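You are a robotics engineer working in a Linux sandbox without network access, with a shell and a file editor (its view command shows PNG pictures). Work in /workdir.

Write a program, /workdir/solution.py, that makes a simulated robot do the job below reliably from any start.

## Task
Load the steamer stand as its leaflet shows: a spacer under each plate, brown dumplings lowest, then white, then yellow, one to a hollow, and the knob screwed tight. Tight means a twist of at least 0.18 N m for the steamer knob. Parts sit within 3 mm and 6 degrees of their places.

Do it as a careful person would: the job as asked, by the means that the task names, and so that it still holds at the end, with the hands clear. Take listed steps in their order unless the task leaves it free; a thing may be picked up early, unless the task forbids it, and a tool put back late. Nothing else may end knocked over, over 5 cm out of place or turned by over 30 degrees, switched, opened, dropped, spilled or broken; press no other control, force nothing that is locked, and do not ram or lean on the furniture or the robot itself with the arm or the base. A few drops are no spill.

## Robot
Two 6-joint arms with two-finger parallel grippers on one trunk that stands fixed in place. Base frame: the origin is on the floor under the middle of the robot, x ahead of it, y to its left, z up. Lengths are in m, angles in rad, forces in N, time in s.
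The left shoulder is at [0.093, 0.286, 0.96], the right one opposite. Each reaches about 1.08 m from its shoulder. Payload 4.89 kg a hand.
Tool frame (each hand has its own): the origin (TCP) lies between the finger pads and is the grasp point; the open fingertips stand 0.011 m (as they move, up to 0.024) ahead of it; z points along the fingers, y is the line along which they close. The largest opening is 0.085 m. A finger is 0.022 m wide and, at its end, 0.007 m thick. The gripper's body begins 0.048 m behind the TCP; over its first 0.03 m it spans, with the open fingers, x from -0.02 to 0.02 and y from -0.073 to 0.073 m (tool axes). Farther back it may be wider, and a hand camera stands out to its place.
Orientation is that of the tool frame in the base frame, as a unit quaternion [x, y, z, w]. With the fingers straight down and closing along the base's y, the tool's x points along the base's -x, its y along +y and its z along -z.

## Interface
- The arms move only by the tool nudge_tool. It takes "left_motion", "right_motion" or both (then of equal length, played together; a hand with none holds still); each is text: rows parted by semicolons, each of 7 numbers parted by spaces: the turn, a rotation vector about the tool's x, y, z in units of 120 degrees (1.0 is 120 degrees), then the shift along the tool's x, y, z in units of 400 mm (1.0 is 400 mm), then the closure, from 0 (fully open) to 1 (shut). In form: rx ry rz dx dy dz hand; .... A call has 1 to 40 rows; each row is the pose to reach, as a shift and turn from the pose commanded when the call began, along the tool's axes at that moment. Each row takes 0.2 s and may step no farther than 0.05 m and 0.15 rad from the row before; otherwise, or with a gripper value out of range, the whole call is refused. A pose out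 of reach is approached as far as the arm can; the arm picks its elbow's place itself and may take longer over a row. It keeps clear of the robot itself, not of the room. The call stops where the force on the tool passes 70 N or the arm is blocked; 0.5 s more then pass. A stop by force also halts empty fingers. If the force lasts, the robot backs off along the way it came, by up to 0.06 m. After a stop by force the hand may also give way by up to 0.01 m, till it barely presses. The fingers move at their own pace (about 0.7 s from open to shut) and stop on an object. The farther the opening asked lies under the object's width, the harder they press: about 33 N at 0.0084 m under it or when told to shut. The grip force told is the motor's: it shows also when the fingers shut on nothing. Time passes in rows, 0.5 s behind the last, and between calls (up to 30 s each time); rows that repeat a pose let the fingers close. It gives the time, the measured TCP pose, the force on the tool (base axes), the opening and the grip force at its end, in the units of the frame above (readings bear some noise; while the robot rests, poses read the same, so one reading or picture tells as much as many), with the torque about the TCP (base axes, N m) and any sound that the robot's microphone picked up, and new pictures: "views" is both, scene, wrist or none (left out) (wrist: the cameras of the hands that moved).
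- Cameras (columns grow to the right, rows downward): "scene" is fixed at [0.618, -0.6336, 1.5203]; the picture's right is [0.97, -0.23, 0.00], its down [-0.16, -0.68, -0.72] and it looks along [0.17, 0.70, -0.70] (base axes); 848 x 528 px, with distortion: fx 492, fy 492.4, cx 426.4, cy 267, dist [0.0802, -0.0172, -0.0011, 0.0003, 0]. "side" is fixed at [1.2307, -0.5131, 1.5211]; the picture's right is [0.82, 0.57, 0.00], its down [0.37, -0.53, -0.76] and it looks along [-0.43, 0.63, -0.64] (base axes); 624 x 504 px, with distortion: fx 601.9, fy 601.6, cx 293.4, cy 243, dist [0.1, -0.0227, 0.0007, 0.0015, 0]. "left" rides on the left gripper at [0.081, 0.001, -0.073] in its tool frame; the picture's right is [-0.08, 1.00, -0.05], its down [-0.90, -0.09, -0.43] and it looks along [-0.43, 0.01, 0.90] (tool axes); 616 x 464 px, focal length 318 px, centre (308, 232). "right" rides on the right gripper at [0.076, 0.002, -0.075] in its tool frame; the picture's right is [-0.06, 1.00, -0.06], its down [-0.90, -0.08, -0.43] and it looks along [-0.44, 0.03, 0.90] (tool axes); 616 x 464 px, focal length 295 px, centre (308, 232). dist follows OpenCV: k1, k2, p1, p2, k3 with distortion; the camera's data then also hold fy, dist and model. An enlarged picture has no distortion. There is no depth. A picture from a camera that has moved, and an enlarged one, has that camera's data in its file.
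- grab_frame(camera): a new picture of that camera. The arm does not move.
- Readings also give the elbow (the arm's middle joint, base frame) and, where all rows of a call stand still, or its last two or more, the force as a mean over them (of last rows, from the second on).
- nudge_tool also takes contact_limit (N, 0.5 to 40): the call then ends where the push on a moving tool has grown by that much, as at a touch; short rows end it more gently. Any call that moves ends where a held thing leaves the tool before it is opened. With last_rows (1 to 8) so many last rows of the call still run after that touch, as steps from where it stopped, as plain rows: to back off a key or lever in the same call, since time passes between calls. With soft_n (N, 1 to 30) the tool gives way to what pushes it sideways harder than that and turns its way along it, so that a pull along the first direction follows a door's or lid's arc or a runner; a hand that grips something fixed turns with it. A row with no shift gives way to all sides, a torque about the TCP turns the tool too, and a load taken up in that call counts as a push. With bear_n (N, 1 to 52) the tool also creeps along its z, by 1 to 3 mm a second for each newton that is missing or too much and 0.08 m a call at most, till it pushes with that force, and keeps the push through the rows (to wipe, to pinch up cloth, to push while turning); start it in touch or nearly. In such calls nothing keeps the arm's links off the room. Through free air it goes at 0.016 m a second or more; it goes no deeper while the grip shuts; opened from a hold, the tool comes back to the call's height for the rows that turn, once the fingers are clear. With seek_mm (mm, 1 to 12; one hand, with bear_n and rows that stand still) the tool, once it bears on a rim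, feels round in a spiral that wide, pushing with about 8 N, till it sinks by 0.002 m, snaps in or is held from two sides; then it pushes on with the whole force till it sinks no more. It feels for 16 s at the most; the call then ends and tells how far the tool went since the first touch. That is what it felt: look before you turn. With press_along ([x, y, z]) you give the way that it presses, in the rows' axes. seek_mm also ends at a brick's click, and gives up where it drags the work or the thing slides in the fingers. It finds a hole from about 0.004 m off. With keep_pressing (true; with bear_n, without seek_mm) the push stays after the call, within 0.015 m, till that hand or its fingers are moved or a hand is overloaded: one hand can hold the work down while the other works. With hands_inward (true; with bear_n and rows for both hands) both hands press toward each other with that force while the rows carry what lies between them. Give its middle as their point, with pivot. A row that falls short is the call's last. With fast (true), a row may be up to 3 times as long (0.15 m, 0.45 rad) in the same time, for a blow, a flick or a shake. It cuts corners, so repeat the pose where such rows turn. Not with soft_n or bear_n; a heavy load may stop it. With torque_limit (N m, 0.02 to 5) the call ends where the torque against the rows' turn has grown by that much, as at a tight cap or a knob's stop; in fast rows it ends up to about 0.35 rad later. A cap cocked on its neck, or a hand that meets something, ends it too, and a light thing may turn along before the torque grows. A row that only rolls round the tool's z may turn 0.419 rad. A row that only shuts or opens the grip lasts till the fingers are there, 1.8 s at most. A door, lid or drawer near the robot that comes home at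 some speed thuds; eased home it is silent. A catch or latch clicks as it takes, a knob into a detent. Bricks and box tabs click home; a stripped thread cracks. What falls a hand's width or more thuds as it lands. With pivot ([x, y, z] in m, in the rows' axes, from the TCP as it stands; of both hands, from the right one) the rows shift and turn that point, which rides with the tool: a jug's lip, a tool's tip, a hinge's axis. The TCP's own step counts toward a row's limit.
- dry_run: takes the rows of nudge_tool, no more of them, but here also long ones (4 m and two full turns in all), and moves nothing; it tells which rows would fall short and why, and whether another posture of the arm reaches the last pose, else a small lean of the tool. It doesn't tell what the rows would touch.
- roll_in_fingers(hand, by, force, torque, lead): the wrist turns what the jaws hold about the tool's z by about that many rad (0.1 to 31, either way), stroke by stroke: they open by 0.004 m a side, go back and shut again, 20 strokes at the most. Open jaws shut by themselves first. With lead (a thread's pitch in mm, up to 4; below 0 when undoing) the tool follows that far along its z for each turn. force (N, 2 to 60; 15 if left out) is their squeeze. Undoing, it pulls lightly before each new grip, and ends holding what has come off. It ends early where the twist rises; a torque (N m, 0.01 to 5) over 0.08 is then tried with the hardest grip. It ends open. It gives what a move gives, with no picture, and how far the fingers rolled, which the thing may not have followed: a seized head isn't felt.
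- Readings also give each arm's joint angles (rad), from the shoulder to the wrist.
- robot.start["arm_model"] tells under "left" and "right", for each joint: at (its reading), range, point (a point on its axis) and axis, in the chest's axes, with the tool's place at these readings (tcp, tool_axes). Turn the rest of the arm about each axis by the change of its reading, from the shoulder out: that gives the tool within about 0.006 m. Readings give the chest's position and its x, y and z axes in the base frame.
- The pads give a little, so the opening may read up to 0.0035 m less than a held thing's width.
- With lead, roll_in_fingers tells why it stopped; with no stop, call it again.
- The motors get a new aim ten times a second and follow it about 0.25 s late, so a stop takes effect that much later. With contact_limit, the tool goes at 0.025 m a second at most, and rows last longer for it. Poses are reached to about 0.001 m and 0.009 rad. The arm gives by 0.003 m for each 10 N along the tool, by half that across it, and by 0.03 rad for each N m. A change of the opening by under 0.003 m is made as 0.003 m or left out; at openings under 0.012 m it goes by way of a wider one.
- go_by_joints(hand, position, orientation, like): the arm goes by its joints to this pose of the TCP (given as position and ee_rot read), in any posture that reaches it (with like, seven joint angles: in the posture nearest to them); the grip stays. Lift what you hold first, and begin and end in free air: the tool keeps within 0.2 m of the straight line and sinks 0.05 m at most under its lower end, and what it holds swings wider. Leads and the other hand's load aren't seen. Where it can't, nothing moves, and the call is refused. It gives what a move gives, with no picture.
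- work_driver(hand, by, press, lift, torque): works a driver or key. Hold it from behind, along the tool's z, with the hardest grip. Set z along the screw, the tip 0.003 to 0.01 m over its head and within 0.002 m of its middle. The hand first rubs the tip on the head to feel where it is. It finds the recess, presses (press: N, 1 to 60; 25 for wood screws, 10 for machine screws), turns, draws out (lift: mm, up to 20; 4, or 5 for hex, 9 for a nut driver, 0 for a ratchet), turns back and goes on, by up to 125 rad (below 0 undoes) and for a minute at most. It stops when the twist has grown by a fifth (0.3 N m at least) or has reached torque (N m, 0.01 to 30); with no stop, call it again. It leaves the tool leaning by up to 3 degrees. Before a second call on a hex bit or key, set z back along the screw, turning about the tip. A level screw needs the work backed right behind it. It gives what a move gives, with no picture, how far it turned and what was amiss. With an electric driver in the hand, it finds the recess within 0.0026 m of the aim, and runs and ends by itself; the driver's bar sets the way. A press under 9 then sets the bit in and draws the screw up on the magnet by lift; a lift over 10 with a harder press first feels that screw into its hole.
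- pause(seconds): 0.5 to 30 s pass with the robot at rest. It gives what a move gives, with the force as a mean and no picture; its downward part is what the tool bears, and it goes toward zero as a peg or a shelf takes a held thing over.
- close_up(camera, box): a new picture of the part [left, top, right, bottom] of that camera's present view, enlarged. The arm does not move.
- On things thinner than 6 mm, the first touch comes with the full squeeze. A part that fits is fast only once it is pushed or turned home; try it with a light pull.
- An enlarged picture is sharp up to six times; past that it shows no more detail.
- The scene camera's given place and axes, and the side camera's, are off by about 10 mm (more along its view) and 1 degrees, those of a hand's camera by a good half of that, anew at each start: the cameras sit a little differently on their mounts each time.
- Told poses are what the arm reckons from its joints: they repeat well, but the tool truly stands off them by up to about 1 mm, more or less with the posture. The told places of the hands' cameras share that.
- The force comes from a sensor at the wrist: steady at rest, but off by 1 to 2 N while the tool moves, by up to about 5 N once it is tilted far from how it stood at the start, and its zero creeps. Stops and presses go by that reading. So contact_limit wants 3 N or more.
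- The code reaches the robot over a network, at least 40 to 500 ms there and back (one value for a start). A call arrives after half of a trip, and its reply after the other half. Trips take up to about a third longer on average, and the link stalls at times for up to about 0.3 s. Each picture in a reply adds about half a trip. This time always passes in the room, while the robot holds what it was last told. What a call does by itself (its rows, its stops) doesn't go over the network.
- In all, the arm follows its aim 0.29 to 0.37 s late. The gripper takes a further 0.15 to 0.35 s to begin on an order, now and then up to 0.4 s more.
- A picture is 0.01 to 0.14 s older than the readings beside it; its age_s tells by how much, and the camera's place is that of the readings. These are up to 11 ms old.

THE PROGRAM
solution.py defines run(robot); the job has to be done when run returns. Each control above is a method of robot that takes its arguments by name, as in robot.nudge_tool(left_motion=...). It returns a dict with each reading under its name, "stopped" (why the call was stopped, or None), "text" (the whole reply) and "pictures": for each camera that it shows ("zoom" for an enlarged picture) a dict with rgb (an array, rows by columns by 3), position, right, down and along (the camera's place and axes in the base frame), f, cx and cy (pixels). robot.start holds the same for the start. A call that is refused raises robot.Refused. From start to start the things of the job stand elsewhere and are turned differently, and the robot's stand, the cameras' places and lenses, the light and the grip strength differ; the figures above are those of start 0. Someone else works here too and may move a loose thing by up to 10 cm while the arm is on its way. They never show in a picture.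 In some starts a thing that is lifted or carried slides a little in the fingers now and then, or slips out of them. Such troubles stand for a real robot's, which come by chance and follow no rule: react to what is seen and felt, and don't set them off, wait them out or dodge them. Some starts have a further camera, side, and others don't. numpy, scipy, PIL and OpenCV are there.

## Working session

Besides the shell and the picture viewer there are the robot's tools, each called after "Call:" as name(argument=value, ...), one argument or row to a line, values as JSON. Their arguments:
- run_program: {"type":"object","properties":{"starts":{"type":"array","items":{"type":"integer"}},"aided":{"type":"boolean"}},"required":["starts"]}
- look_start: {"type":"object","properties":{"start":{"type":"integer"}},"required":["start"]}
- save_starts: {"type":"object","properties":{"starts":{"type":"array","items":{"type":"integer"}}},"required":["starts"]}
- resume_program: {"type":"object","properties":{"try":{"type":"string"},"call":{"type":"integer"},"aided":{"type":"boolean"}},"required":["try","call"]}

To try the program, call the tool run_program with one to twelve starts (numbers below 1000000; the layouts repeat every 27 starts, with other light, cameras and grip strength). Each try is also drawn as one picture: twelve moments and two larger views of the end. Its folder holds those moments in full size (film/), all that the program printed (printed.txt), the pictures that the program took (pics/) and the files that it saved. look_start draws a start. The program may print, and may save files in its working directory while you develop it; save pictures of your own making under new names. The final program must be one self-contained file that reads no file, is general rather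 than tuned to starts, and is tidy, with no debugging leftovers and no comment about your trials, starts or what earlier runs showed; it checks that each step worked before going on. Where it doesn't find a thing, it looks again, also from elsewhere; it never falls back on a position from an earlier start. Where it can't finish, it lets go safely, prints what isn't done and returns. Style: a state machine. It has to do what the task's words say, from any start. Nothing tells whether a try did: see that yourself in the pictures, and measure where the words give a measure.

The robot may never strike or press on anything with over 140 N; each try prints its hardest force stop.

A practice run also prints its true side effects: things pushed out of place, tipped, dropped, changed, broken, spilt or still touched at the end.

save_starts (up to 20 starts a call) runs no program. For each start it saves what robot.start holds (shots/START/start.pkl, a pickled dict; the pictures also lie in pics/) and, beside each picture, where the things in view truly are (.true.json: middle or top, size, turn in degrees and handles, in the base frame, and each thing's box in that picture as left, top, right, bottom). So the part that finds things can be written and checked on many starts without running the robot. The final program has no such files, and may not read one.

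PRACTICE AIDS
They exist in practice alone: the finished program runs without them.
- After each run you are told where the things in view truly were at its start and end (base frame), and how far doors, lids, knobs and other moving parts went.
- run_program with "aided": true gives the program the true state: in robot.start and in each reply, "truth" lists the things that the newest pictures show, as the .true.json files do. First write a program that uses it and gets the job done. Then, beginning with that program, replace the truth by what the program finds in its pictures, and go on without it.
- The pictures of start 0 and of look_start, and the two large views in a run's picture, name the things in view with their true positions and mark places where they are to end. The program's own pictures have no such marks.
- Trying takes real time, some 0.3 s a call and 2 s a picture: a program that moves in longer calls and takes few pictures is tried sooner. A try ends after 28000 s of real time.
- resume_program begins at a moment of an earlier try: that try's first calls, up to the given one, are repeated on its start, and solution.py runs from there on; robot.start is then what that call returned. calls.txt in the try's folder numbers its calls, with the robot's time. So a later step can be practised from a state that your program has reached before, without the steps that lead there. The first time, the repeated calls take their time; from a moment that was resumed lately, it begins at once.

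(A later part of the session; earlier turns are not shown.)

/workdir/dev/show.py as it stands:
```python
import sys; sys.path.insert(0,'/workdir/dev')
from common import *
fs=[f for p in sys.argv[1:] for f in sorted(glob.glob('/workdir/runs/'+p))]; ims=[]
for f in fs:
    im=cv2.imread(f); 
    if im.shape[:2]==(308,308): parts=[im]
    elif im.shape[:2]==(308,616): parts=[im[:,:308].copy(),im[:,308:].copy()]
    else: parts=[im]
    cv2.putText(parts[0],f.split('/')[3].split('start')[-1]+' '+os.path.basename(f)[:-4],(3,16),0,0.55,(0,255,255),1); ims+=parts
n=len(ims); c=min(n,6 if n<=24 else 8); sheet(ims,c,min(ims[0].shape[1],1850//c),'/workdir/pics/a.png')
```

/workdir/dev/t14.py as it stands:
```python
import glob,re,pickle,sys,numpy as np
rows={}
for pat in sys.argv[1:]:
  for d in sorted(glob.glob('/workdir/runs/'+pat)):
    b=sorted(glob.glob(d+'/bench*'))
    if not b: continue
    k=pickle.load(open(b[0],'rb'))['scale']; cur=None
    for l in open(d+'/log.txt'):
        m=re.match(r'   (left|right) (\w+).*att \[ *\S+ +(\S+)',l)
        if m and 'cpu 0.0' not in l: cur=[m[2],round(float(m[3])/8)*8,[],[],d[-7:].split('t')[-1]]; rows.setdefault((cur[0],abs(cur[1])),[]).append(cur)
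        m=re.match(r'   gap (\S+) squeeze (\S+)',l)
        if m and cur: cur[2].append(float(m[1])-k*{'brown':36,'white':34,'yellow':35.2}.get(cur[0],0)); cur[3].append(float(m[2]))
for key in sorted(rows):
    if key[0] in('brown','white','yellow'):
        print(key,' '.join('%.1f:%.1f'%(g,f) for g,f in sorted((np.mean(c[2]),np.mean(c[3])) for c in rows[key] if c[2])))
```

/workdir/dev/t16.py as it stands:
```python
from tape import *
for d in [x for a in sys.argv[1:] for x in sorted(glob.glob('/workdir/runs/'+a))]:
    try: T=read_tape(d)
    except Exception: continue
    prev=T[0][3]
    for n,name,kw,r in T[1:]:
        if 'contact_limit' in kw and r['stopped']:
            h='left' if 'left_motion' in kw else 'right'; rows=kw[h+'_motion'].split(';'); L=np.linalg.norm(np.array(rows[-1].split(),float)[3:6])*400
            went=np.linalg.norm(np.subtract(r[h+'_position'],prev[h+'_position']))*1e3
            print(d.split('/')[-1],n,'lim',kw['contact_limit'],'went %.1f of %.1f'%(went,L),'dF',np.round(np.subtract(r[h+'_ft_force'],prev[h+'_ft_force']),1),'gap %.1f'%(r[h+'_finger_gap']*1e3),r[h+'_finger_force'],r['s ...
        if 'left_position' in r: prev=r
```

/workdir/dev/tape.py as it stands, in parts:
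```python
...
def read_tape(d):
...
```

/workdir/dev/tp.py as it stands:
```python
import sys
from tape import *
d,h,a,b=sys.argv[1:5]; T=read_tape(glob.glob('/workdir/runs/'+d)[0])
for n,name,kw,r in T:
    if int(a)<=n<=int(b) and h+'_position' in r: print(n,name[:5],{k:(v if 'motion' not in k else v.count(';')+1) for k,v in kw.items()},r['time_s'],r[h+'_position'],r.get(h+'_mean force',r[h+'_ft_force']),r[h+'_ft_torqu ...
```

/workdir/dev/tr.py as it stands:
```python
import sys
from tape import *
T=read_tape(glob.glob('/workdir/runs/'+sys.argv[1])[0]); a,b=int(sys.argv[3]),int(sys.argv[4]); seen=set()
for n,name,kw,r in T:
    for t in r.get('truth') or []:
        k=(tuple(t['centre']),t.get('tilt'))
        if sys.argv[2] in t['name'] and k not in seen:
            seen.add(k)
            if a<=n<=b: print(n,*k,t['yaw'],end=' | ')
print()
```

View /workdir/runs/031_start16/film.png

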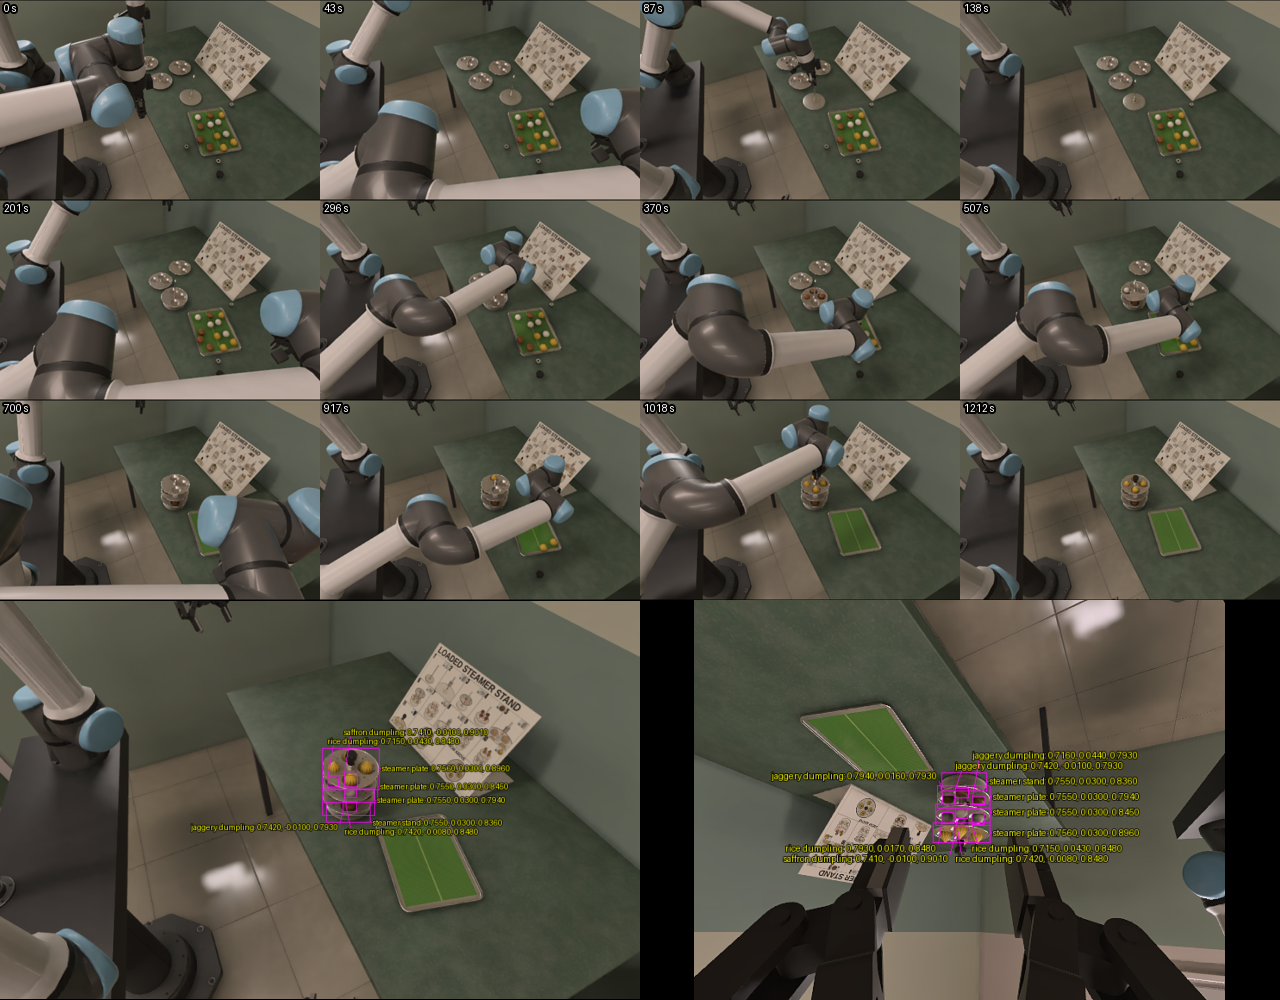

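```bash
cd /workdir/dev && python t16.py '031*'; python tp.py 031_start16 right 105 110;  python tp.py 031_start16 right 526 536; python tr.py 031_start16 jaggery 100 135; grep -n "fit22[6-9]\|fit23[01]" ../runs/031_start16/log.txt; python show.py '031_start16/f23[2356]*' '031_start16/f26[12]*'
```

```text
031_start12 503 lim 6 went 16.9 of 20.4 dF [-0.1 -0.2  0.7] gap 29.5 32.8 stopped in row 12 (right hand): the force on the tool changed by as mu
031_start16 109 lim 4 went 46.5 of 59.8 dF [ 0.3 -0.9  0.9] gap 43.5 0.1 stopped in row 12 (right hand): the force on the tool changed by as mu
031_start16 693 lim 6 went 17.0 of 20.0 dF [0.2 0.7 0.6] gap 30.1 27.8 stopped in row 12 (right hand): the force on the tool changed by as mu
105 nudge {'left_motion': 23} 178.9 [0.5192, -0.4999, 1.0857] [0.49, 0.39, 1.97] [-0.28, 0.16, 0.07] 0.0288 0.1
106 nudge {'right_motion': 23} 184.2 [0.8182, -0.1755, 0.8387] [-0.1, 0.2, 0.8] [-0.06, -0.01, 0.0] 0.0288 0.1
107 nudge {'right_motion': 1} 185.6 [0.8182, -0.1756, 0.8387] [-0.08, 0.21, 0.67] [-0.05, -0.01, 0.0] 0.0435 0.0
109 nudge {'contact_limit': 4, 'right_motion': 12} 188.5 [0.8197, -0.1746, 0.7922] [0.2, -0.8, 1.4] [0.09, 0.04, 0.01] 0.0435 0.1
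110 nudge {'right_motion': 1} 189.4 [0.8197, -0.1748, 0.7929] [0.17, -0.73, 1.42] [0.08, 0.04, 0.0] 0.0435 0.4
526 nudge {'contact_limit': 4, 'right_motion': 12} 782.9 [0.8751, -0.2463, 0.7784] [-0.3, -0.2, 0.9] [0.04, -0.05, -0.04] 0.0429 0.0
528 nudge {'right_motion': 1} 784.3 [0.8751, -0.2463, 0.7786] [-0.29, -0.45, 0.45] [0.05, -0.06, -0.05] 0.0326 0.7
529 nudge {'right_motion': 1} 785.9 [0.8751, -0.2463, 0.7787] [-0.3, -0.5, 0.52] [0.03, -0.06, -0.05] 0.0323 0.4
530 nudge {'right_motion': 1} 786.8 [0.8751, -0.2463, 0.7788] [-0.3, -0.5, 0.24] [0.05, -0.04, -0.05] 0.0317 0.9
531 nudge {'right_motion': 1} 787.7 [0.8751, -0.2463, 0.7788] [-0.36, -0.51, 0.21] [0.08, -0.05, -0.05] 0.0317 1.5
532 nudge {'right_motion': 1} 788.6 [0.8751, -0.2463, 0.7788] [-0.3, -0.49, 0.29] [0.12, -0.05, -0.05] 0.0317 1.1
533 nudge {'right_motion': 1} 789.5 [0.8751, -0.2463, 0.7788] [-0.32, -0.52, 0.28] [0.09, -0.04, -0.04] 0.0317 1.3
534 nudge {'right_motion': 1} 791.5 [0.875, -0.2463, 0.7786] [-0.27, -0.54, 0.54] [0.09, 0.06, -0.04] 0.039 0.1
535 nudge {'right_motion': 5} 793.9 [0.8755, -0.2464, 0.8034] [0.3, -0.5, -0.1] [0.07, 0.02, -0.04] 0.0304 0.1
536 nudge {'right_motion': 1} 794.8 [0.8755, -0.2464, 0.8034] [0.43, -0.65, -0.37] [0.08, 0.03, -0.04] 0.0304 0.1
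109 (0.812, -0.204, 0.761) 1 -99.0 | 110 (0.812, -0.204, 0.761) 0 -99.0 | 
410:  fit226 yellow q=0.18 at [0.7948 0.0206 0.9016] moved [0.1 1.5 0. ] tilt 0.0 
414:  fit227 yellow q=0.72 at [ 0.8748 -0.2467  0.7676] moved [ 0.2 -0.   0. ] tilt 0.0 
416:  fit228 yellow q=0.76 at [ 0.8751 -0.2467  0.7676] moved [0.3 0.  0. ] tilt 0.0 
417:  fit229 yellow q=0.86 at [ 0.8754 -0.2467  0.7676] moved [0.6 0.  0. ] tilt 0.0 
419:  fit230 yellow q=0.78 at [ 0.8751 -0.2468  0.7921] moved [-0.1 -0.1 -1. ] tilt 0.1 
420:  fit231 yellow q=0.88 at [ 0.8775 -0.2466  0.789 ] moved [ 2.3  0.  -4. ] tilt 1.6 
```

View /workdir/pics/a.png

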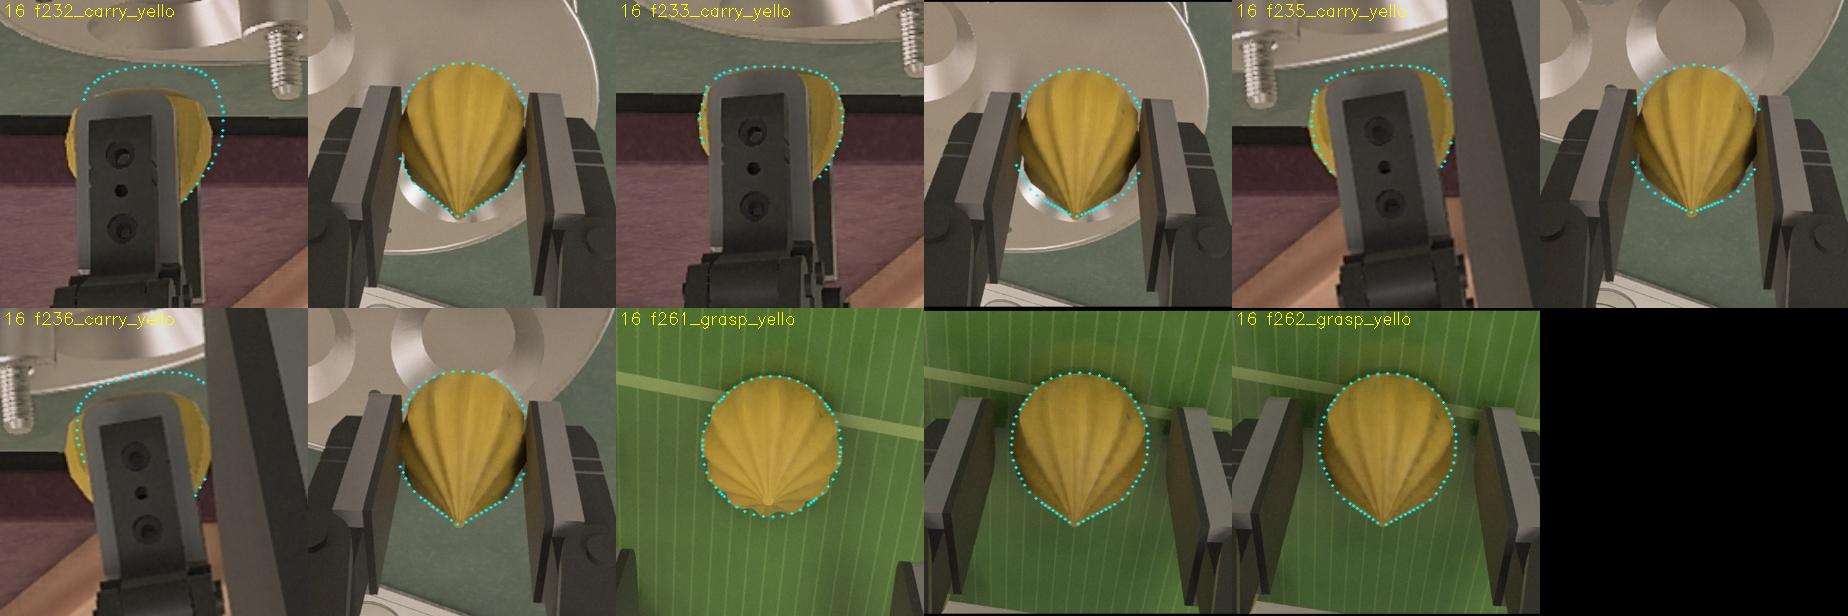

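```bash
cd /workdir/dev && cat > t19.py <<'E'
from tape import *
for d in [x for a in sys.argv[1:] for x in sorted(glob.glob('/workdir/runs/'+a))]:
    try: T=read_tape(d)
    except Exception: continue
    T=[t for t in T if 'left_position' in t[3]]
    for i,(n,name,kw,r) in enumerate(T):
        if 'left the tool' in (r.get('stopped') or ''):
            h='left' if 'left_motion' in kw else 'right'
            def f(t):
                m=t[2].get(h+'_motion'); 
                if not m: return '-'
                row=np.array(m.split(';')[-1].split(),float)
                return 'a%.1f g%.1f f%.1f%s'%((1-row[6])*85.2,t[3][h+'_finger_gap']*1e3,t[3][h+'_finger_force'],' mv' if abs(row[3:6]).max()>0.005 else '')
            print(d.split('/')[-1],n,' | '.join(('*' if j==i else '')+f(T[j]) for j in range(i-2,min(i+3,len(T)))))
E
python t19.py '031*' '028*' '019*' '017*' '015*' | cut -c1-170; python t14.py '031*'
```

```text
031_start12 266 a29.9 g31.7 f0.1 | a29.7 g31.7 f0.2 | *a29.5 g38.9 f0.0 | a29.2 g29.9 f0.4 | a29.2 g29.9 f0.2 mv
031_start12 403 a42.8 g42.5 f0.0 mv | a33.0 g32.8 f0.5 | *a31.4 g41.0 f0.2 | a31.2 g32.0 f0.7 | a31.0 g32.0 f0.7
031_start12 407 a31.0 g32.0 f0.7 | a30.7 g32.0 f0.6 | *a30.4 g40.3 f0.1 | a30.0 g29.9 f0.3 | a30.0 g30.2 f0.9 mv
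031_start12 408 a30.7 g32.0 f0.6 | a30.4 g40.3 f0.1 | *a30.0 g29.9 f0.3 | a30.0 g30.2 f0.9 mv | a30.0 g30.2 f0.6 mv
031_start12 429 a33.0 g33.1 f0.1 | a31.4 g31.3 f0.1 | *a31.4 g31.7 f1.4 mv | a31.4 g31.7 f0.6 mv | a31.4 g31.7 f1.2 mv
031_start12 470 a42.8 g42.8 f0.0 mv | a33.0 g32.8 f0.0 | *a31.4 g37.4 f2.3 | a31.2 g31.7 f0.8 | a31.0 g31.7 f1.3
031_start14 408 a43.2 g42.9 f0.0 | a33.4 g33.2 f0.7 | *a31.8 g41.6 f0.1 | a31.6 g31.3 f2.4 | a31.6 g31.3 f1.7 mv
031_start16 374 a41.8 g41.9 f0.0 mv | a31.6 g31.4 f0.1 | *a30.0 g39.0 f0.1 | a29.8 g30.4 f1.0 | a29.6 g30.4 f0.7
031_start16 378 a29.6 g30.4 f0.7 | a29.3 g30.4 f0.8 | *a29.0 g38.4 f0.0 | a28.6 g28.8 f2.2 | a28.6 g28.8 f2.1 mv
031_start16 446 a42.9 g42.9 f0.0 mv | a33.1 g32.6 f0.2 | *a31.5 g41.3 f0.0 | a31.3 g32.0 f1.1 | a31.1 g32.0 f0.5
031_start16 529 a42.9 g42.9 f0.0 mv | a33.1 g32.6 f0.7 | *a31.5 g32.3 f0.4 | a31.3 g31.7 f0.9 | a31.1 g31.7 f1.5
031_start16 534 a30.8 g31.7 f1.1 | a30.5 g31.7 f1.3 | *a30.1 g39.0 f0.1 | a30.1 g30.4 f0.1 mv | a30.1 g30.4 f0.1
031_start16 616 a42.9 g43.2 f0.1 mv | a33.1 g33.3 f0.3 | *a31.5 g32.0 f0.1 | a31.5 g32.0 f0.1 mv | a31.5 g32.0 f0.9
031_start16 639 a42.9 g43.2 f0.1 mv | a33.1 g33.3 f0.3 | *a31.5 g32.0 f0.3 | a31.5 g32.0 f0.6 mv | a31.5 g32.0 f0.6 mv
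031_start16 660 a42.9 g42.9 f0.1 mv | a33.1 g32.6 f0.1 | *a31.5 g41.6 f0.3 | a31.3 g31.7 f1.1 | a31.1 g31.7 f0.8
031_start16 664 a31.1 g31.7 f0.8 | a30.8 g31.7 f1.1 | *a30.5 g39.7 f1.3 | a30.1 g36.8 f1.1 | a30.1 g30.7 f1.4 mv
031_start16 665 a30.8 g31.7 f1.1 | a30.5 g39.7 f1.3 | *a30.1 g36.8 f1.1 | a30.1 g30.7 f1.4 mv | a30.1 g30.7 f1.6 mv
028_start10 282 a45.0 g45.6 f0.1 mv | a34.8 g34.4 f0.5 | *a33.2 g39.5 f2.0 | a33.0 g33.6 f1.0 | a32.8 g33.6 f0.9
028_start10 286 a32.8 g33.6 f0.9 | a32.5 g33.6 f0.7 | *a32.2 g32.9 f0.4 | a32.2 g33.3 f1.0 mv | a32.2 g33.3 f1.2 mv
028_start10 461 a35.5 g36.9 f0.1 | a35.3 g36.9 f0.1 | *a35.0 g35.5 f0.5 | a35.0 g35.2 f1.2 mv | a35.0 g35.2 f1.0 mv
028_start12 301 a29.7 g31.3 f0.0 | a29.5 g35.3 f2.5 | *a29.2 g29.2 f0.1 | a29.2 g29.2 f0.2 mv | a29.2 g29.2 f0.7
028_start13 263 a46.0 g45.1 f0.2 | a35.8 g35.1 f0.2 | *a34.2 g34.3 f0.8 | a34.0 g34.3 f0.7 | a33.8 g34.3 f0.5
028_start13 267 a33.8 g34.3 f0.5 | a33.5 g34.3 f1.2 | *a33.2 g34.8 f5.4 | a32.8 g33.5 f1.5 | a32.8 g33.5 f0.8 mv
028_start13 291 a46.0 g46.4 f0.1 mv | a35.8 g35.6 f0.1 | *a34.2 g34.8 f2.2 | a34.0 g34.3 f0.4 | a34.0 g34.3 f0.6 mv
028_start4 506 a31.7 g33.3 f0.0 | a31.5 g33.3 f0.1 | *a31.3 g31.5 f0.0 | a31.3 g31.5 f0.3 mv | a31.3 g31.5 f0.2
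019_start15 183 a45.3 g44.8 f0.0 mv | a34.9 g35.3 f0.0 | *a33.3 g42.3 f1.3 | a33.1 g34.3 f1.5 | a32.9 g34.3 f1.2
019_start15 186 a33.1 g34.3 f1.5 | a32.9 g34.3 f1.2 | *a32.6 g38.8 f1.2 | a32.3 g33.3 f1.2 | a32.3 g33.3 f1.0 mv
019_start15 333 a45.3 g45.1 f0.0 mv | a34.9 g35.3 f0.4 | *a33.3 g33.9 f0.1 | a33.3 g33.9 f0.4 mv | a33.3 g33.9 f1.6 mv
019_start15 386 a45.3 g45.5 f0.0 mv | a34.9 g35.3 f0.4 | *a33.3 g40.3 f1.9 | a33.1 g33.9 f0.7 | a33.1 g33.9 f0.9 mv
019_start15 411 a45.3 g44.8 f0.1 mv | a34.9 g35.3 f0.1 | *a33.3 g42.7 f0.0 | a33.1 g33.9 f1.1 | a33.1 g33.9 f1.0 mv
019_start15 436 a45.3 g44.8 f0.1 mv | a34.9 g34.7 f0.2 | *a33.3 g43.0 f0.7 | a33.1 g33.9 f0.6 | a32.9 g33.9 f0.4
019_start15 439 a33.1 g33.9 f0.6 | a32.9 g33.9 f0.4 | *a32.6 g42.7 f0.0 | a32.3 g33.3 f1.0 | a32.3 g33.3 f0.9 mv
019_start15 489 a44.6 g44.8 f0.0 mv | a34.2 g33.9 f1.2 | *a32.6 g42.3 f0.0 | a32.4 g33.3 f1.5 | a32.2 g33.3 f1.2
019_start15 494 a31.9 g33.3 f1.7 | a31.6 g32.5 f2.1 | *a31.6 g31.5 f0.6 mv | a31.6 g32.5 f1.7 mv | a44.6 g44.4 f0.0
019_start15 519 a44.6 g44.8 f0.0 mv | a34.2 g34.3 f0.9 | *a32.6 g38.5 f1.0 | a32.4 g33.3 f1.3 | a32.2 g33.3 f1.2
019_start15 538 a44.6 g44.8 f0.0 mv | a34.8 g35.3 f0.5 | *a33.2 g42.3 f1.2 | a33.0 g35.7 f1.3 | a32.8 g33.6 f1.4
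019_start17 56 a48.7 g48.4 f0.1 mv | a38.3 g38.9 f0.6 | *a36.7 g36.7 f0.1 | a36.7 g36.7 f0.9 mv | a36.7 g36.7 f0.6 mv
019_start17 107 a36.5 g38.1 f0.0 | a36.3 g38.1 f0.1 | *a36.0 g36.7 f1.3 | a36.0 g36.7 f0.3 mv | a36.0 g36.7 f0.7 mv
019_start17 154 a48.7 g48.4 f0.0 mv | a38.9 g38.9 f0.0 | *a37.3 g38.1 f4.1 | a37.1 g37.2 f1.0 | a37.1 g37.2 f1.0 mv
019_start17 161 a48.7 g49.3 f0.0 mv | a38.3 g38.4 f1.3 | *a36.7 g36.7 f0.1 | a36.7 g37.2 f0.2 mv | a36.7 g37.2 f0.0 mv
019_start17 286 a48.7 g49.3 f0.1 mv | a38.3 g38.4 f0.2 | *a36.7 g42.8 f1.7 | a36.5 g37.2 f0.8 | a36.3 g37.2 f0.8
019_start17 290 a36.3 g37.2 f0.8 | a36.0 g30.8 f0.1 | *a36.0 g36.1 f0.1 mv | a36.0 g36.1 f0.4 | a48.7 g49.3 f0.1
019_start17 360 a48.7 g48.4 f0.0 mv | a38.3 g38.4 f0.0 | *a36.7 g37.2 f0.0 | a36.5 g36.7 f0.1 | a36.5 g36.7 f0.1 mv
019_start17 458 a47.9 g47.6 f0.1 mv | a37.5 g37.5 f0.3 | *a35.9 g36.1 f0.1 | a35.9 g36.1 f0.6 mv | a35.9 g36.1 f0.3 mv
019_start17 501 a36.5 g38.1 f0.1 | a36.3 g38.1 f0.1 | *a36.1 g36.4 f0.6 | a36.1 g36.7 f0.1 mv | a36.1 g36.7 f0.8
019_start17 502 a36.3 g38.1 f0.1 | a36.1 g36.4 f0.6 | *a36.1 g36.7 f0.1 mv | a36.1 g36.7 f0.8 | a47.9 g47.6 f0.0
019_start17 507 a47.9 g47.6 f0.0 mv | a37.5 g37.5 f0.4 | *a35.9 g38.9 f0.0 | a35.7 g36.7 f0.7 | a35.5 g36.1 f1.1
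019_start2 44 a34.6 g36.4 f0.0 | a34.3 g35.6 f0.1 | *a34.0 g35.6 f0.0 | a33.6 g32.8 f0.5 | a33.6 g32.8 f0.9 mv
019_start2 190 a45.8 g45.6 f0.0 mv | a35.4 g35.6 f0.0 | *a33.8 g33.6 f0.1 | a33.8 g33.6 f0.0 mv | a33.8 g33.6 f0.1 mv
019_start2 265 a45.8 g46.5 f0.1 mv | a35.4 g35.6 f0.2 | *a33.8 g42.3 f1.4 | a33.6 g34.7 f1.1 | a33.4 g33.9 f1.7
019_start2 290 a45.8 g45.9 f0.0 mv | a35.4 g35.3 f0.7 | *a33.8 g33.6 f1.3 | a33.8 g33.6 f1.2 mv | a33.8 g33.6 f1.1 mv
019_start2 315 a45.8 g45.9 f0.0 mv | a35.4 g35.3 f0.7 | *a33.8 g34.4 f0.8 | a33.6 g34.4 f0.8 | a33.4 g34.4 f1.0
019_start2 336 a34.4 g36.1 f0.0 | a34.2 g36.1 f0.0 | *a34.0 g33.9 f0.0 | a34.0 g33.9 f0.1 mv | a34.0 g33.9 f0.1 mv
019_start2 376 a45.8 g45.9 f0.1 mv | a35.4 g35.3 f1.0 | *a33.8 g43.7 f0.0 | a33.6 g34.4 f0.4 | a33.4 g34.4 f1.1
019_start2 380 a33.4 g34.4 f1.1 | a33.1 g34.4 f1.1 | *a32.8 g32.8 f0.7 | a32.8 g32.8 f0.9 mv | a32.8 g32.8 f0.9 mv
019_start2 470 a34.0 g35.6 f0.0 | a33.8 g35.6 f0.0 | *a33.5 g33.6 f0.0 | a33.5 g33.6 f0.0 mv | a33.5 g33.6 f0.2 mv
019_start2 529 a45.0 g44.8 f0.0 mv | a35.2 g35.3 f0.6 | *a33.6 g40.0 f1.5 | a33.4 g33.9 f0.4 | a33.4 g33.9 f0.4 mv
019_start2 536 a45.0 g44.8 f0.0 mv | a34.6 g35.3 f0.7 | *a33.0 g33.3 f0.0 | a33.0 g33.6 f0.3 mv | a33.0 g33.6 f0.5 mv
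019_start2 616 a31.6 g32.8 f0.1 | a31.4 g32.8 f0.1 | *a31.1 g33.3 f1.6 | a30.8 g30.0 f2.1 | a30.8 g30.0 f2.1 mv
019_start2 646 a43.8 g44.0 f0.2 mv | a33.4 g33.3 f0.2 | *a31.8 g32.5 f0.5 | a31.6 g32.5 f1.1 | a31.4 g32.5 f0.9
017_start15 42 a35.1 g35.3 f0.4 | a35.1 g35.3 f0.4 mv | *a32.0 g37.1 f1.3 | a32.0 g32.5 f1.2 | a32.0 g32.9 f1.2 mv
017_start15 50 a34.7 g35.3 f0.4 | a34.7 g35.3 f0.4 mv | *a31.6 g41.3 f0.1 | a31.6 g31.8 f0.5 | a31.6 g32.5 f2.0 mv
017_start15 58 a34.3 g34.7 f0.6 | a34.3 g34.7 f0.0 mv | *a31.2 g31.8 f0.0 | a31.2 g31.5 f1.0 | a31.2 g31.8 f1.9 mv
017_start15 66 a33.9 g34.3 f0.5 | a33.9 g34.3 f0.9 mv | *a30.8 g40.9 f0.0 | a30.8 g31.1 f1.1 | a30.8 g31.1 f1.6 mv
017_start15 119 a35.1 g35.7 f0.1 | a35.1 g35.7 f0.3 mv | *a32.0 g32.9 f0.0 | a32.0 g33.3 f1.1 | a32.0 g31.8 f1.7 mv
017_start15 155 a34.3 g33.9 f0.1 | a34.3 g33.9 f0.1 mv | *a31.2 g40.9 f0.6 | a31.2 g31.5 f1.4 | a31.2 g31.5 f2.0 mv
017_start15 193 a35.1 g34.7 f0.3 | a35.1 g34.7 f0.2 mv | *a32.0 g41.6 f0.2 | a32.0 g32.5 f0.8 | a32.0 g32.9 f1.6 mv
017_start15 214 a33.9 g34.7 f0.9 | a33.9 g34.7 f0.1 mv | *a30.8 g40.3 f0.1 | a30.8 g31.1 f1.5 | a30.8 g31.1 f1.8 mv
017_start15 267 a35.1 g35.7 f0.2 | a35.1 g35.7 f0.6 mv | *a32.0 g35.7 f0.0 | a32.0 g32.5 f1.9 | a32.0 g32.5 f2.3 mv
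017_start15 283 a34.3 g34.7 f0.4 | a34.3 g34.7 f0.7 mv | *a31.2 g41.3 f0.1 | a31.2 g31.5 f1.3 | a31.2 g31.8 f1.9 mv
017_start15 314 a33.9 g33.9 f0.8 | a33.9 g33.9 f0.6 mv | *a30.8 g31.1 f0.1 | a30.8 g31.5 f1.0 | a30.8 g26.9 f12.4 mv
017_start15 368 a44.5 g44.4 f0.0 | a44.5 g44.4 f0.0 mv | *a33.1 g33.6 f0.6 | a33.1 g33.9 f0.6 mv | a30.0 g31.5 f2.1
017_start15 371 a33.1 g33.6 f0.6 | a33.1 g33.9 f0.6 mv | *a30.0 g31.5 f2.1 | a30.0 g30.8 f1.7 | a30.0 g31.5 f3.1 mv
017_start15 387 a33.9 g34.3 f0.5 | a33.9 g34.3 f0.8 mv | *a30.8 g31.5 f1.6 | a30.8 g31.1 f0.7 | a30.8 g31.8 f1.8 mv
017_start15 395 a33.5 g33.9 f0.2 | a33.5 g33.9 f0.0 mv | *a30.4 g30.4 f0.2 | a30.4 g30.8 f0.6 | a30.4 g31.8 f3.0 mv
017_start15 401 a44.5 g44.4 f0.0 mv | a33.1 g28.7 f9.0 | *a33.1 g33.9 f0.2 mv | a30.0 g30.4 f0.1 | a30.0 g31.5 f2.9
017_start17 147 a37.7 g38.1 f0.1 | a37.7 g38.1 f0.4 mv | *a34.6 g34.4 f0.1 | a34.6 g34.4 f0.0 | a34.6 g34.4 f0.9 mv
017_start17 398 a36.5 g35.3 f2.2 | a36.5 g35.3 f2.4 mv | *a33.4 g33.6 f0.1 | a33.4 g33.9 f0.1 | a33.4 g33.9 f1.2 mv
017_start2 92 a34.4 g32.8 f0.7 | a34.4 g32.8 f1.2 mv | *a31.3 g40.9 f1.5 | a31.3 g31.6 f0.7 | a31.3 g31.6 f2.0 mv
017_start2 232 a34.4 g34.4 f2.0 | a34.4 g34.4 f1.3 mv | *a31.3 g31.1 f1.7 | a31.3 g31.1 f1.5 | a31.3 g31.1 f2.3 mv
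017_start2 253 a34.8 g34.7 f1.1 | a34.8 g34.7 f1.7 mv | *a31.7 g41.2 f0.2 | a31.7 g31.6 f1.7 | a31.7 g31.9 f1.6 mv
017_start2 318 a34.4 g34.7 f1.3 | a34.4 g34.4 f1.0 mv | *a31.3 g40.9 f0.0 | a31.3 g31.6 f1.1 | a31.3 g31.6 f1.5 mv
017_start2 386 a34.8 g34.7 f0.1 | a34.8 g34.7 f0.1 mv | *a31.7 g32.5 f1.7 | a31.7 g31.6 f1.0 | a31.7 g32.5 f3.0 mv
015_start15 51 a33.1 g33.6 f1.6 mv | a45.3 g45.5 f0.0 | *a34.1 g34.3 f0.1 | a34.1 g34.7 f0.3 mv | a34.1 g34.7 f0.3 mv
015_start15 56 a45.3 g45.5 f0.1 | a33.6 g34.7 f0.3 | *a33.6 g33.9 f0.0 mv | a33.6 g34.7 f1.9 mv | a45.3 g45.5 f0.1
015_start15 63 a33.1 g33.6 f0.6 mv | a45.3 g45.1 f0.0 | *a34.1 g34.3 f0.1 | a34.1 g34.7 f0.5 mv | a34.1 g34.7 f0.7 mv
015_start15 67 a34.1 g34.7 f0.7 mv | a45.3 g45.5 f0.1 | *a33.6 g33.9 f0.1 | a33.6 g34.3 f0.2 mv | a33.6 g34.3 f0.8 mv
015_start15 71 a33.6 g34.3 f0.8 mv | a45.3 g45.1 f0.1 | *a33.1 g33.9 f0.5 | a33.1 g33.9 f0.6 mv | a33.1 g33.9 f0.5 mv
015_start15 87 a33.1 g33.6 f1.0 mv | a45.3 g45.1 f0.2 | *a34.1 g34.3 f0.0 | a34.1 g34.7 f0.8 mv | a34.1 g34.7 f0.3 mv
015_start15 92 a45.3 g45.5 f0.1 | a33.6 g36.0 f0.1 | *a33.6 g33.9 f1.1 mv | a33.6 g33.9 f0.5 mv | a45.3 g44.8 f0.0
015_start15 127 a32.0 g32.9 f1.8 mv | a45.3 g45.5 f0.0 | *a32.0 g42.0 f0.1 | a32.0 g32.9 f1.4 mv | a32.0 g32.9 f1.8 mv
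015_start15 140 a45.3 g45.1 f0.0 | a45.3 g45.1 f0.1 mv | *a34.1 g33.9 f0.0 | a34.1 g34.3 f0.9 mv | a34.1 g34.3 f1.1 mv
015_start15 162 a33.1 g33.6 f1.1 | a33.1 g33.6 f0.7 mv | *a33.1 g33.6 f0.4 mv | a45.3 g45.5 f0.0 | a34.1 g34.7 f1.2
015_start15 174 a33.1 g33.6 f1.3 | a33.1 g33.3 f1.2 mv | *a33.1 g33.3 f1.2 mv | a45.3 g45.1 f0.0 | a34.1 g34.7 f0.9
015_start15 192 a34.1 g34.7 f0.7 mv | a45.3 g45.8 f0.0 | *a33.6 g33.6 f0.1 | a33.6 g33.9 f0.3 mv | a33.6 g33.9 f0.2 mv
015_start15 210 a32.6 g33.3 f1.7 | a32.6 g33.3 f0.3 mv | *a32.6 g33.3 f1.7 mv | a45.3 g44.8 f0.0 | a32.6 g33.3 f0.2
015_start15 212 a32.6 g33.3 f1.7 mv | a45.3 g44.8 f0.0 | *a32.6 g33.3 f0.2 | a32.6 g33.3 f0.1 mv | a32.6 g33.3 f0.5 mv
015_start15 216 a32.6 g33.3 f0.5 mv | a45.3 g45.1 f0.0 | *a32.6 g33.3 f0.1 | a32.6 g33.3 f0.9 mv | a32.6 g33.3 f0.3 mv
015_start15 222 a32.0 g32.9 f1.2 | a32.0 g32.9 f0.7 mv | *a32.0 g32.9 f0.8 mv | a45.3 g45.5 f0.0 | a32.0 g32.5 f1.2
015_start15 230 a32.0 g32.5 f1.2 | a32.0 g32.5 f1.2 mv | *a32.0 g32.5 f1.3 mv | a45.3 g45.1 f0.2 | a32.0 g32.5 f1.6
015_start15 232 a32.0 g32.5 f1.3 mv | a45.3 g45.1 f0.2 | *a32.0 g32.5 f1.6 | a32.0 g32.5 f1.3 mv | a32.0 g32.5 f1.1 mv
015_start15 257 a34.1 g34.7 f0.4 mv | a45.3 g45.8 f0.0 | *a33.6 g33.9 f0.0 | a33.6 g34.7 f0.8 mv | a33.6 g34.7 f1.5 mv
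015_start15 286 a45.3 g45.1 f0.1 | a33.1 g42.7 f0.1 | *a33.1 g33.9 f0.9 mv | a33.1 g33.6 f0.8 mv | a45.3 g45.5 f0.1
015_start15 305 a32.6 g32.9 f1.3 mv | a45.3 g45.8 f0.2 | *a32.6 g33.3 f0.2 | a32.6 g33.3 f0.7 mv | a32.6 g33.6 f0.8 mv
015_start15 317 a32.6 g32.5 f2.1 mv | a45.3 g45.1 f0.0 | *a32.6 g35.3 f1.4 | a32.6 g33.3 f1.6 mv | a32.6 g33.3 f0.4 mv
015_start15 331 a32.0 g31.8 f2.3 | a32.0 g31.8 f1.4 mv | *a32.0 g31.8 f1.5 mv | a45.3 g45.1 f0.1 | a32.0 g32.9 f0.9
015_start15 342 a45.3 g45.5 f0.0 | a45.3 g45.5 f0.1 mv | *a34.1 g34.3 f0.1 | a34.1 g34.7 f0.5 mv | a34.1 g34.7 f0.4 mv
015_start15 358 a34.1 g35.3 f0.4 mv | a45.3 g44.8 f0.1 | *a33.6 g33.9 f0.4 | a33.6 g33.9 f0.6 mv | a33.6 g33.9 f0.1 mv
015_start15 370 a34.1 g34.7 f0.3 mv | a45.3 g45.8 f0.1 | *a33.6 g33.9 f0.4 | a33.6 g34.7 f0.9 mv | a33.6 g34.3 f0.6 mv
015_start15 374 a33.6 g34.3 f0.6 mv | a45.3 g45.1 f0.0 | *a33.1 g38.8 f1.9 | a33.1 g33.6 f1.0 mv | a33.1 g33.3 f1.4 mv
015_start15 416 a32.6 g32.9 f1.5 | a32.6 g32.9 f1.4 mv | *a32.6 g32.9 f1.4 mv | a45.3 g45.8 f0.1 | a32.6 g33.6 f1.3
015_start15 418 a32.6 g32.9 f1.4 mv | a45.3 g45.8 f0.1 | *a32.6 g33.6 f1.3 | a32.6 g33.3 f0.9 mv | a32.6 g33.3 f0.2 mv
015_start15 428 a32.0 g32.5 f1.4 | a32.0 g32.5 f1.2 mv | *a32.0 g32.5 f1.6 mv | a45.3 g45.5 f0.0 | a32.0 g32.5 f2.0
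015_start15 468 a44.6 g43.7 f0.1 | a44.6 g43.7 f0.1 mv | *a33.4 g33.9 f0.0 | a33.4 g34.3 f0.2 mv | a33.4 g34.3 f0.2 mv
015_start15 472 a33.4 g34.3 f0.2 mv | a44.6 g44.1 f0.0 | *a32.9 g41.6 f1.7 | a32.9 g33.6 f1.2 mv | a32.9 g33.6 f0.9 mv
015_start15 481 a44.6 g45.1 f0.1 | a31.9 g32.5 f2.2 | *a31.9 g41.3 f0.1 mv | a31.9 g33.6 f3.1 mv | a44.6 g44.8 f0.0
015_start17 43 a37.5 g37.5 f0.8 mv | a48.7 g48.4 f0.1 | *a37.0 g37.2 f0.2 | a37.0 g37.5 f0.8 mv | a37.0 g37.5 f0.2 mv
015_start17 59 a37.0 g37.2 f0.5 mv | a48.7 g48.7 f0.1 | *a36.5 g36.7 f0.0 | a36.5 g37.2 f0.0 mv | a36.5 g37.2 f0.1 mv
015_start17 99 a36.5 g36.4 f0.6 mv | a48.7 g48.4 f0.0 | *a36.0 g36.4 f0.0 | a36.0 g36.7 f0.4 mv | a36.0 g36.7 f0.4 mv
015_start17 127 a35.4 g35.6 f0.6 mv | a48.7 g48.7 f0.0 | *a35.4 g42.8 f1.0 | a35.4 g35.6 f0.7 mv | a35.4 g35.6 f0.3 mv
015_start17 148 a37.0 g37.2 f0.1 mv | a48.7 g49.3 f0.1 | *a36.5 g36.1 f0.1 | a36.5 g36.4 f0.7 mv | a36.5 g36.4 f1.3 mv
015_start17 232 a35.4 g33.9 f1.5 mv | a48.7 g48.7 f0.0 | *a35.4 g35.6 f0.1 | a35.4 g35.6 f0.0 mv | a35.4 g36.1 f0.8 mv
015_start17 263 a36.5 g36.7 f0.9 | a36.5 g36.7 f0.9 mv | *a36.5 g36.7 f0.7 mv | a48.7 g48.7 f0.1 | a37.5 g38.1 f0.6
015_start17 307 a36.0 g36.4 f1.2 | a36.0 g36.4 f1.7 mv | *a36.0 g36.4 f1.6 mv | a48.7 g48.4 f0.0 | a36.0 g35.3 f1.3
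015_start17 317 a36.0 g36.4 f1.3 mv | a48.7 g48.4 f0.1 | *a36.0 g36.4 f0.0 | a36.0 g36.7 f1.2 mv | a36.0 g36.7 f1.2 mv
015_start17 325 a35.4 g36.1 f0.5 mv | a48.7 g48.7 f0.0 | *a35.4 g35.6 f0.0 | a35.4 g36.1 f1.3 mv | a35.4 g36.1 f0.6 mv
015_start17 350 a37.0 g36.7 f0.9 mv | a48.7 g48.7 f0.1 | *a36.5 g36.4 f0.0 | a36.5 g36.7 f0.3 mv | a36.5 g36.7 f0.6 mv
015_start17 430 a35.4 g35.6 f1.0 mv | a48.7 g48.7 f0.1 | *a35.4 g35.3 f0.0 | a35.4 g35.6 f0.1 mv | a35.4 g35.6 f0.0 mv
015_start17 476 a36.2 g36.4 f1.7 mv | a47.9 g47.9 f0.0 | *a35.7 g36.1 f0.2 | a35.7 g36.4 f0.2 mv | a35.7 g36.4 f0.3 mv
015_start2 43 a34.6 g34.4 f0.2 mv | a45.8 g46.5 f0.0 | *a34.1 g35.3 f2.7 | a34.1 g33.9 f0.6 mv | a34.1 g33.9 f1.4 mv
015_start2 47 a34.1 g33.9 f1.4 mv | a45.8 g45.9 f0.0 | *a33.6 g43.1 f1.2 | a33.6 g33.6 f0.7 mv | a33.6 g33.6 f0.7 mv
015_start2 49 a33.6 g43.1 f1.2 | a33.6 g33.6 f0.7 mv | *a33.6 g33.6 f0.7 mv | a45.8 g45.6 f0.1 | a34.6 g34.7 f0.7
015_start2 59 a34.1 g33.9 f0.4 mv | a45.8 g45.9 f0.1 | *a33.6 g33.3 f0.1 | a33.6 g33.6 f0.8 mv | a33.6 g33.6 f0.1 mv
015_start2 174 a33.6 g33.6 f1.4 | a33.6 g33.6 f1.0 mv | *a33.6 g33.6 f0.9 mv | a45.8 g45.6 f0.0 | a34.6 g34.7 f0.8
015_start2 186 a33.6 g33.3 f0.1 | a33.6 g33.3 f0.6 mv | *a33.6 g33.3 f0.9 mv | a45.8 g46.5 f0.0 | a34.6 g34.7 f1.0
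015_start2 208 a33.1 g33.6 f0.5 mv | a45.8 g45.6 f0.0 | *a33.1 g34.4 f5.5 | a33.1 g33.3 f2.0 mv | a33.1 g33.3 f1.0 mv
015_start2 224 a32.5 g32.8 f0.9 mv | a45.8 g45.6 f0.0 | *a32.5 g33.9 f0.1 | a32.5 g33.9 f0.2 mv | a32.5 g33.6 f0.0 mv
015_start2 311 a33.1 g33.6 f1.4 | a33.1 g33.6 f1.0 mv | *a33.1 g33.6 f1.0 mv | a45.8 g46.5 f0.1 | a33.1 g33.9 f0.1
015_start2 313 a33.1 g33.6 f1.0 mv | a45.8 g46.5 f0.1 | *a33.1 g33.9 f0.1 | a33.1 g33.3 f0.1 mv | a33.1 g33.3 f1.2 mv
015_start2 333 a32.5 g30.8 f1.3 mv | a45.8 g45.6 f0.1 | *a32.5 g32.8 f0.0 | a32.5 g32.8 f0.1 mv | a32.5 g32.8 f0.1 mv
015_start2 352 a33.6 g33.6 f1.0 | a33.6 g33.6 f0.4 mv | *a33.6 g33.6 f0.9 mv | a45.8 g45.6 f0.0 | a34.6 g34.7 f0.7
015_start2 376 a33.6 g33.6 f0.9 | a33.6 g33.6 f0.6 mv | *a33.6 g33.6 f0.4 mv | a45.8 g46.5 f0.1 | a34.6 g34.7 f1.7
015_start2 400 a33.6 g33.6 f0.9 | a33.6 g33.6 f1.0 mv | *a33.6 g33.6 f0.9 mv | a45.8 g45.1 f0.1 | a33.1 g35.6 f1.9
015_start2 402 a33.6 g33.6 f0.9 mv | a45.8 g45.1 f0.1 | *a33.1 g35.6 f1.9 | a33.1 g32.8 f0.0 mv | a33.1 g32.8 f0.0 mv
015_start2 403 a45.8 g45.1 f0.1 | a33.1 g35.6 f1.9 | *a33.1 g32.8 f0.0 mv | a33.1 g32.8 f0.0 mv | a45.8 g45.9 f0.1
('brown', 8) -2.1:0.8 -1.9:0.5 -1.9:1.0 -1.9:0.6 -1.9:1.3 -1.9:1.3 -1.7:1.0 -1.6:1.0 -1.6:1.0 -1.6:1.0 -1.6:0.7 -1.6:1.3
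('white', 0) -3.0:1.9 -2.7:1.1 -2.5:1.6 -2.4:1.6 -2.4:1.7 -2.4:1.9 -2.4:1.3 -2.4:1.6 -2.2:1.1 -2.2:1.2 -2.1:1.4 -1.8:0.5
('yellow', 0) -3.5:2.6 -2.6:0.6 -2.5:1.4 -2.2:1.6 -1.9:1.9 -1.6:1.5 -1.6:1.9 -1.5:1.4 -1.1:0.8
('yellow', 8) -0.8:0.6
('yellow', 16) -1.6:1.5 -1.5:1.3 -0.9:0.7
```

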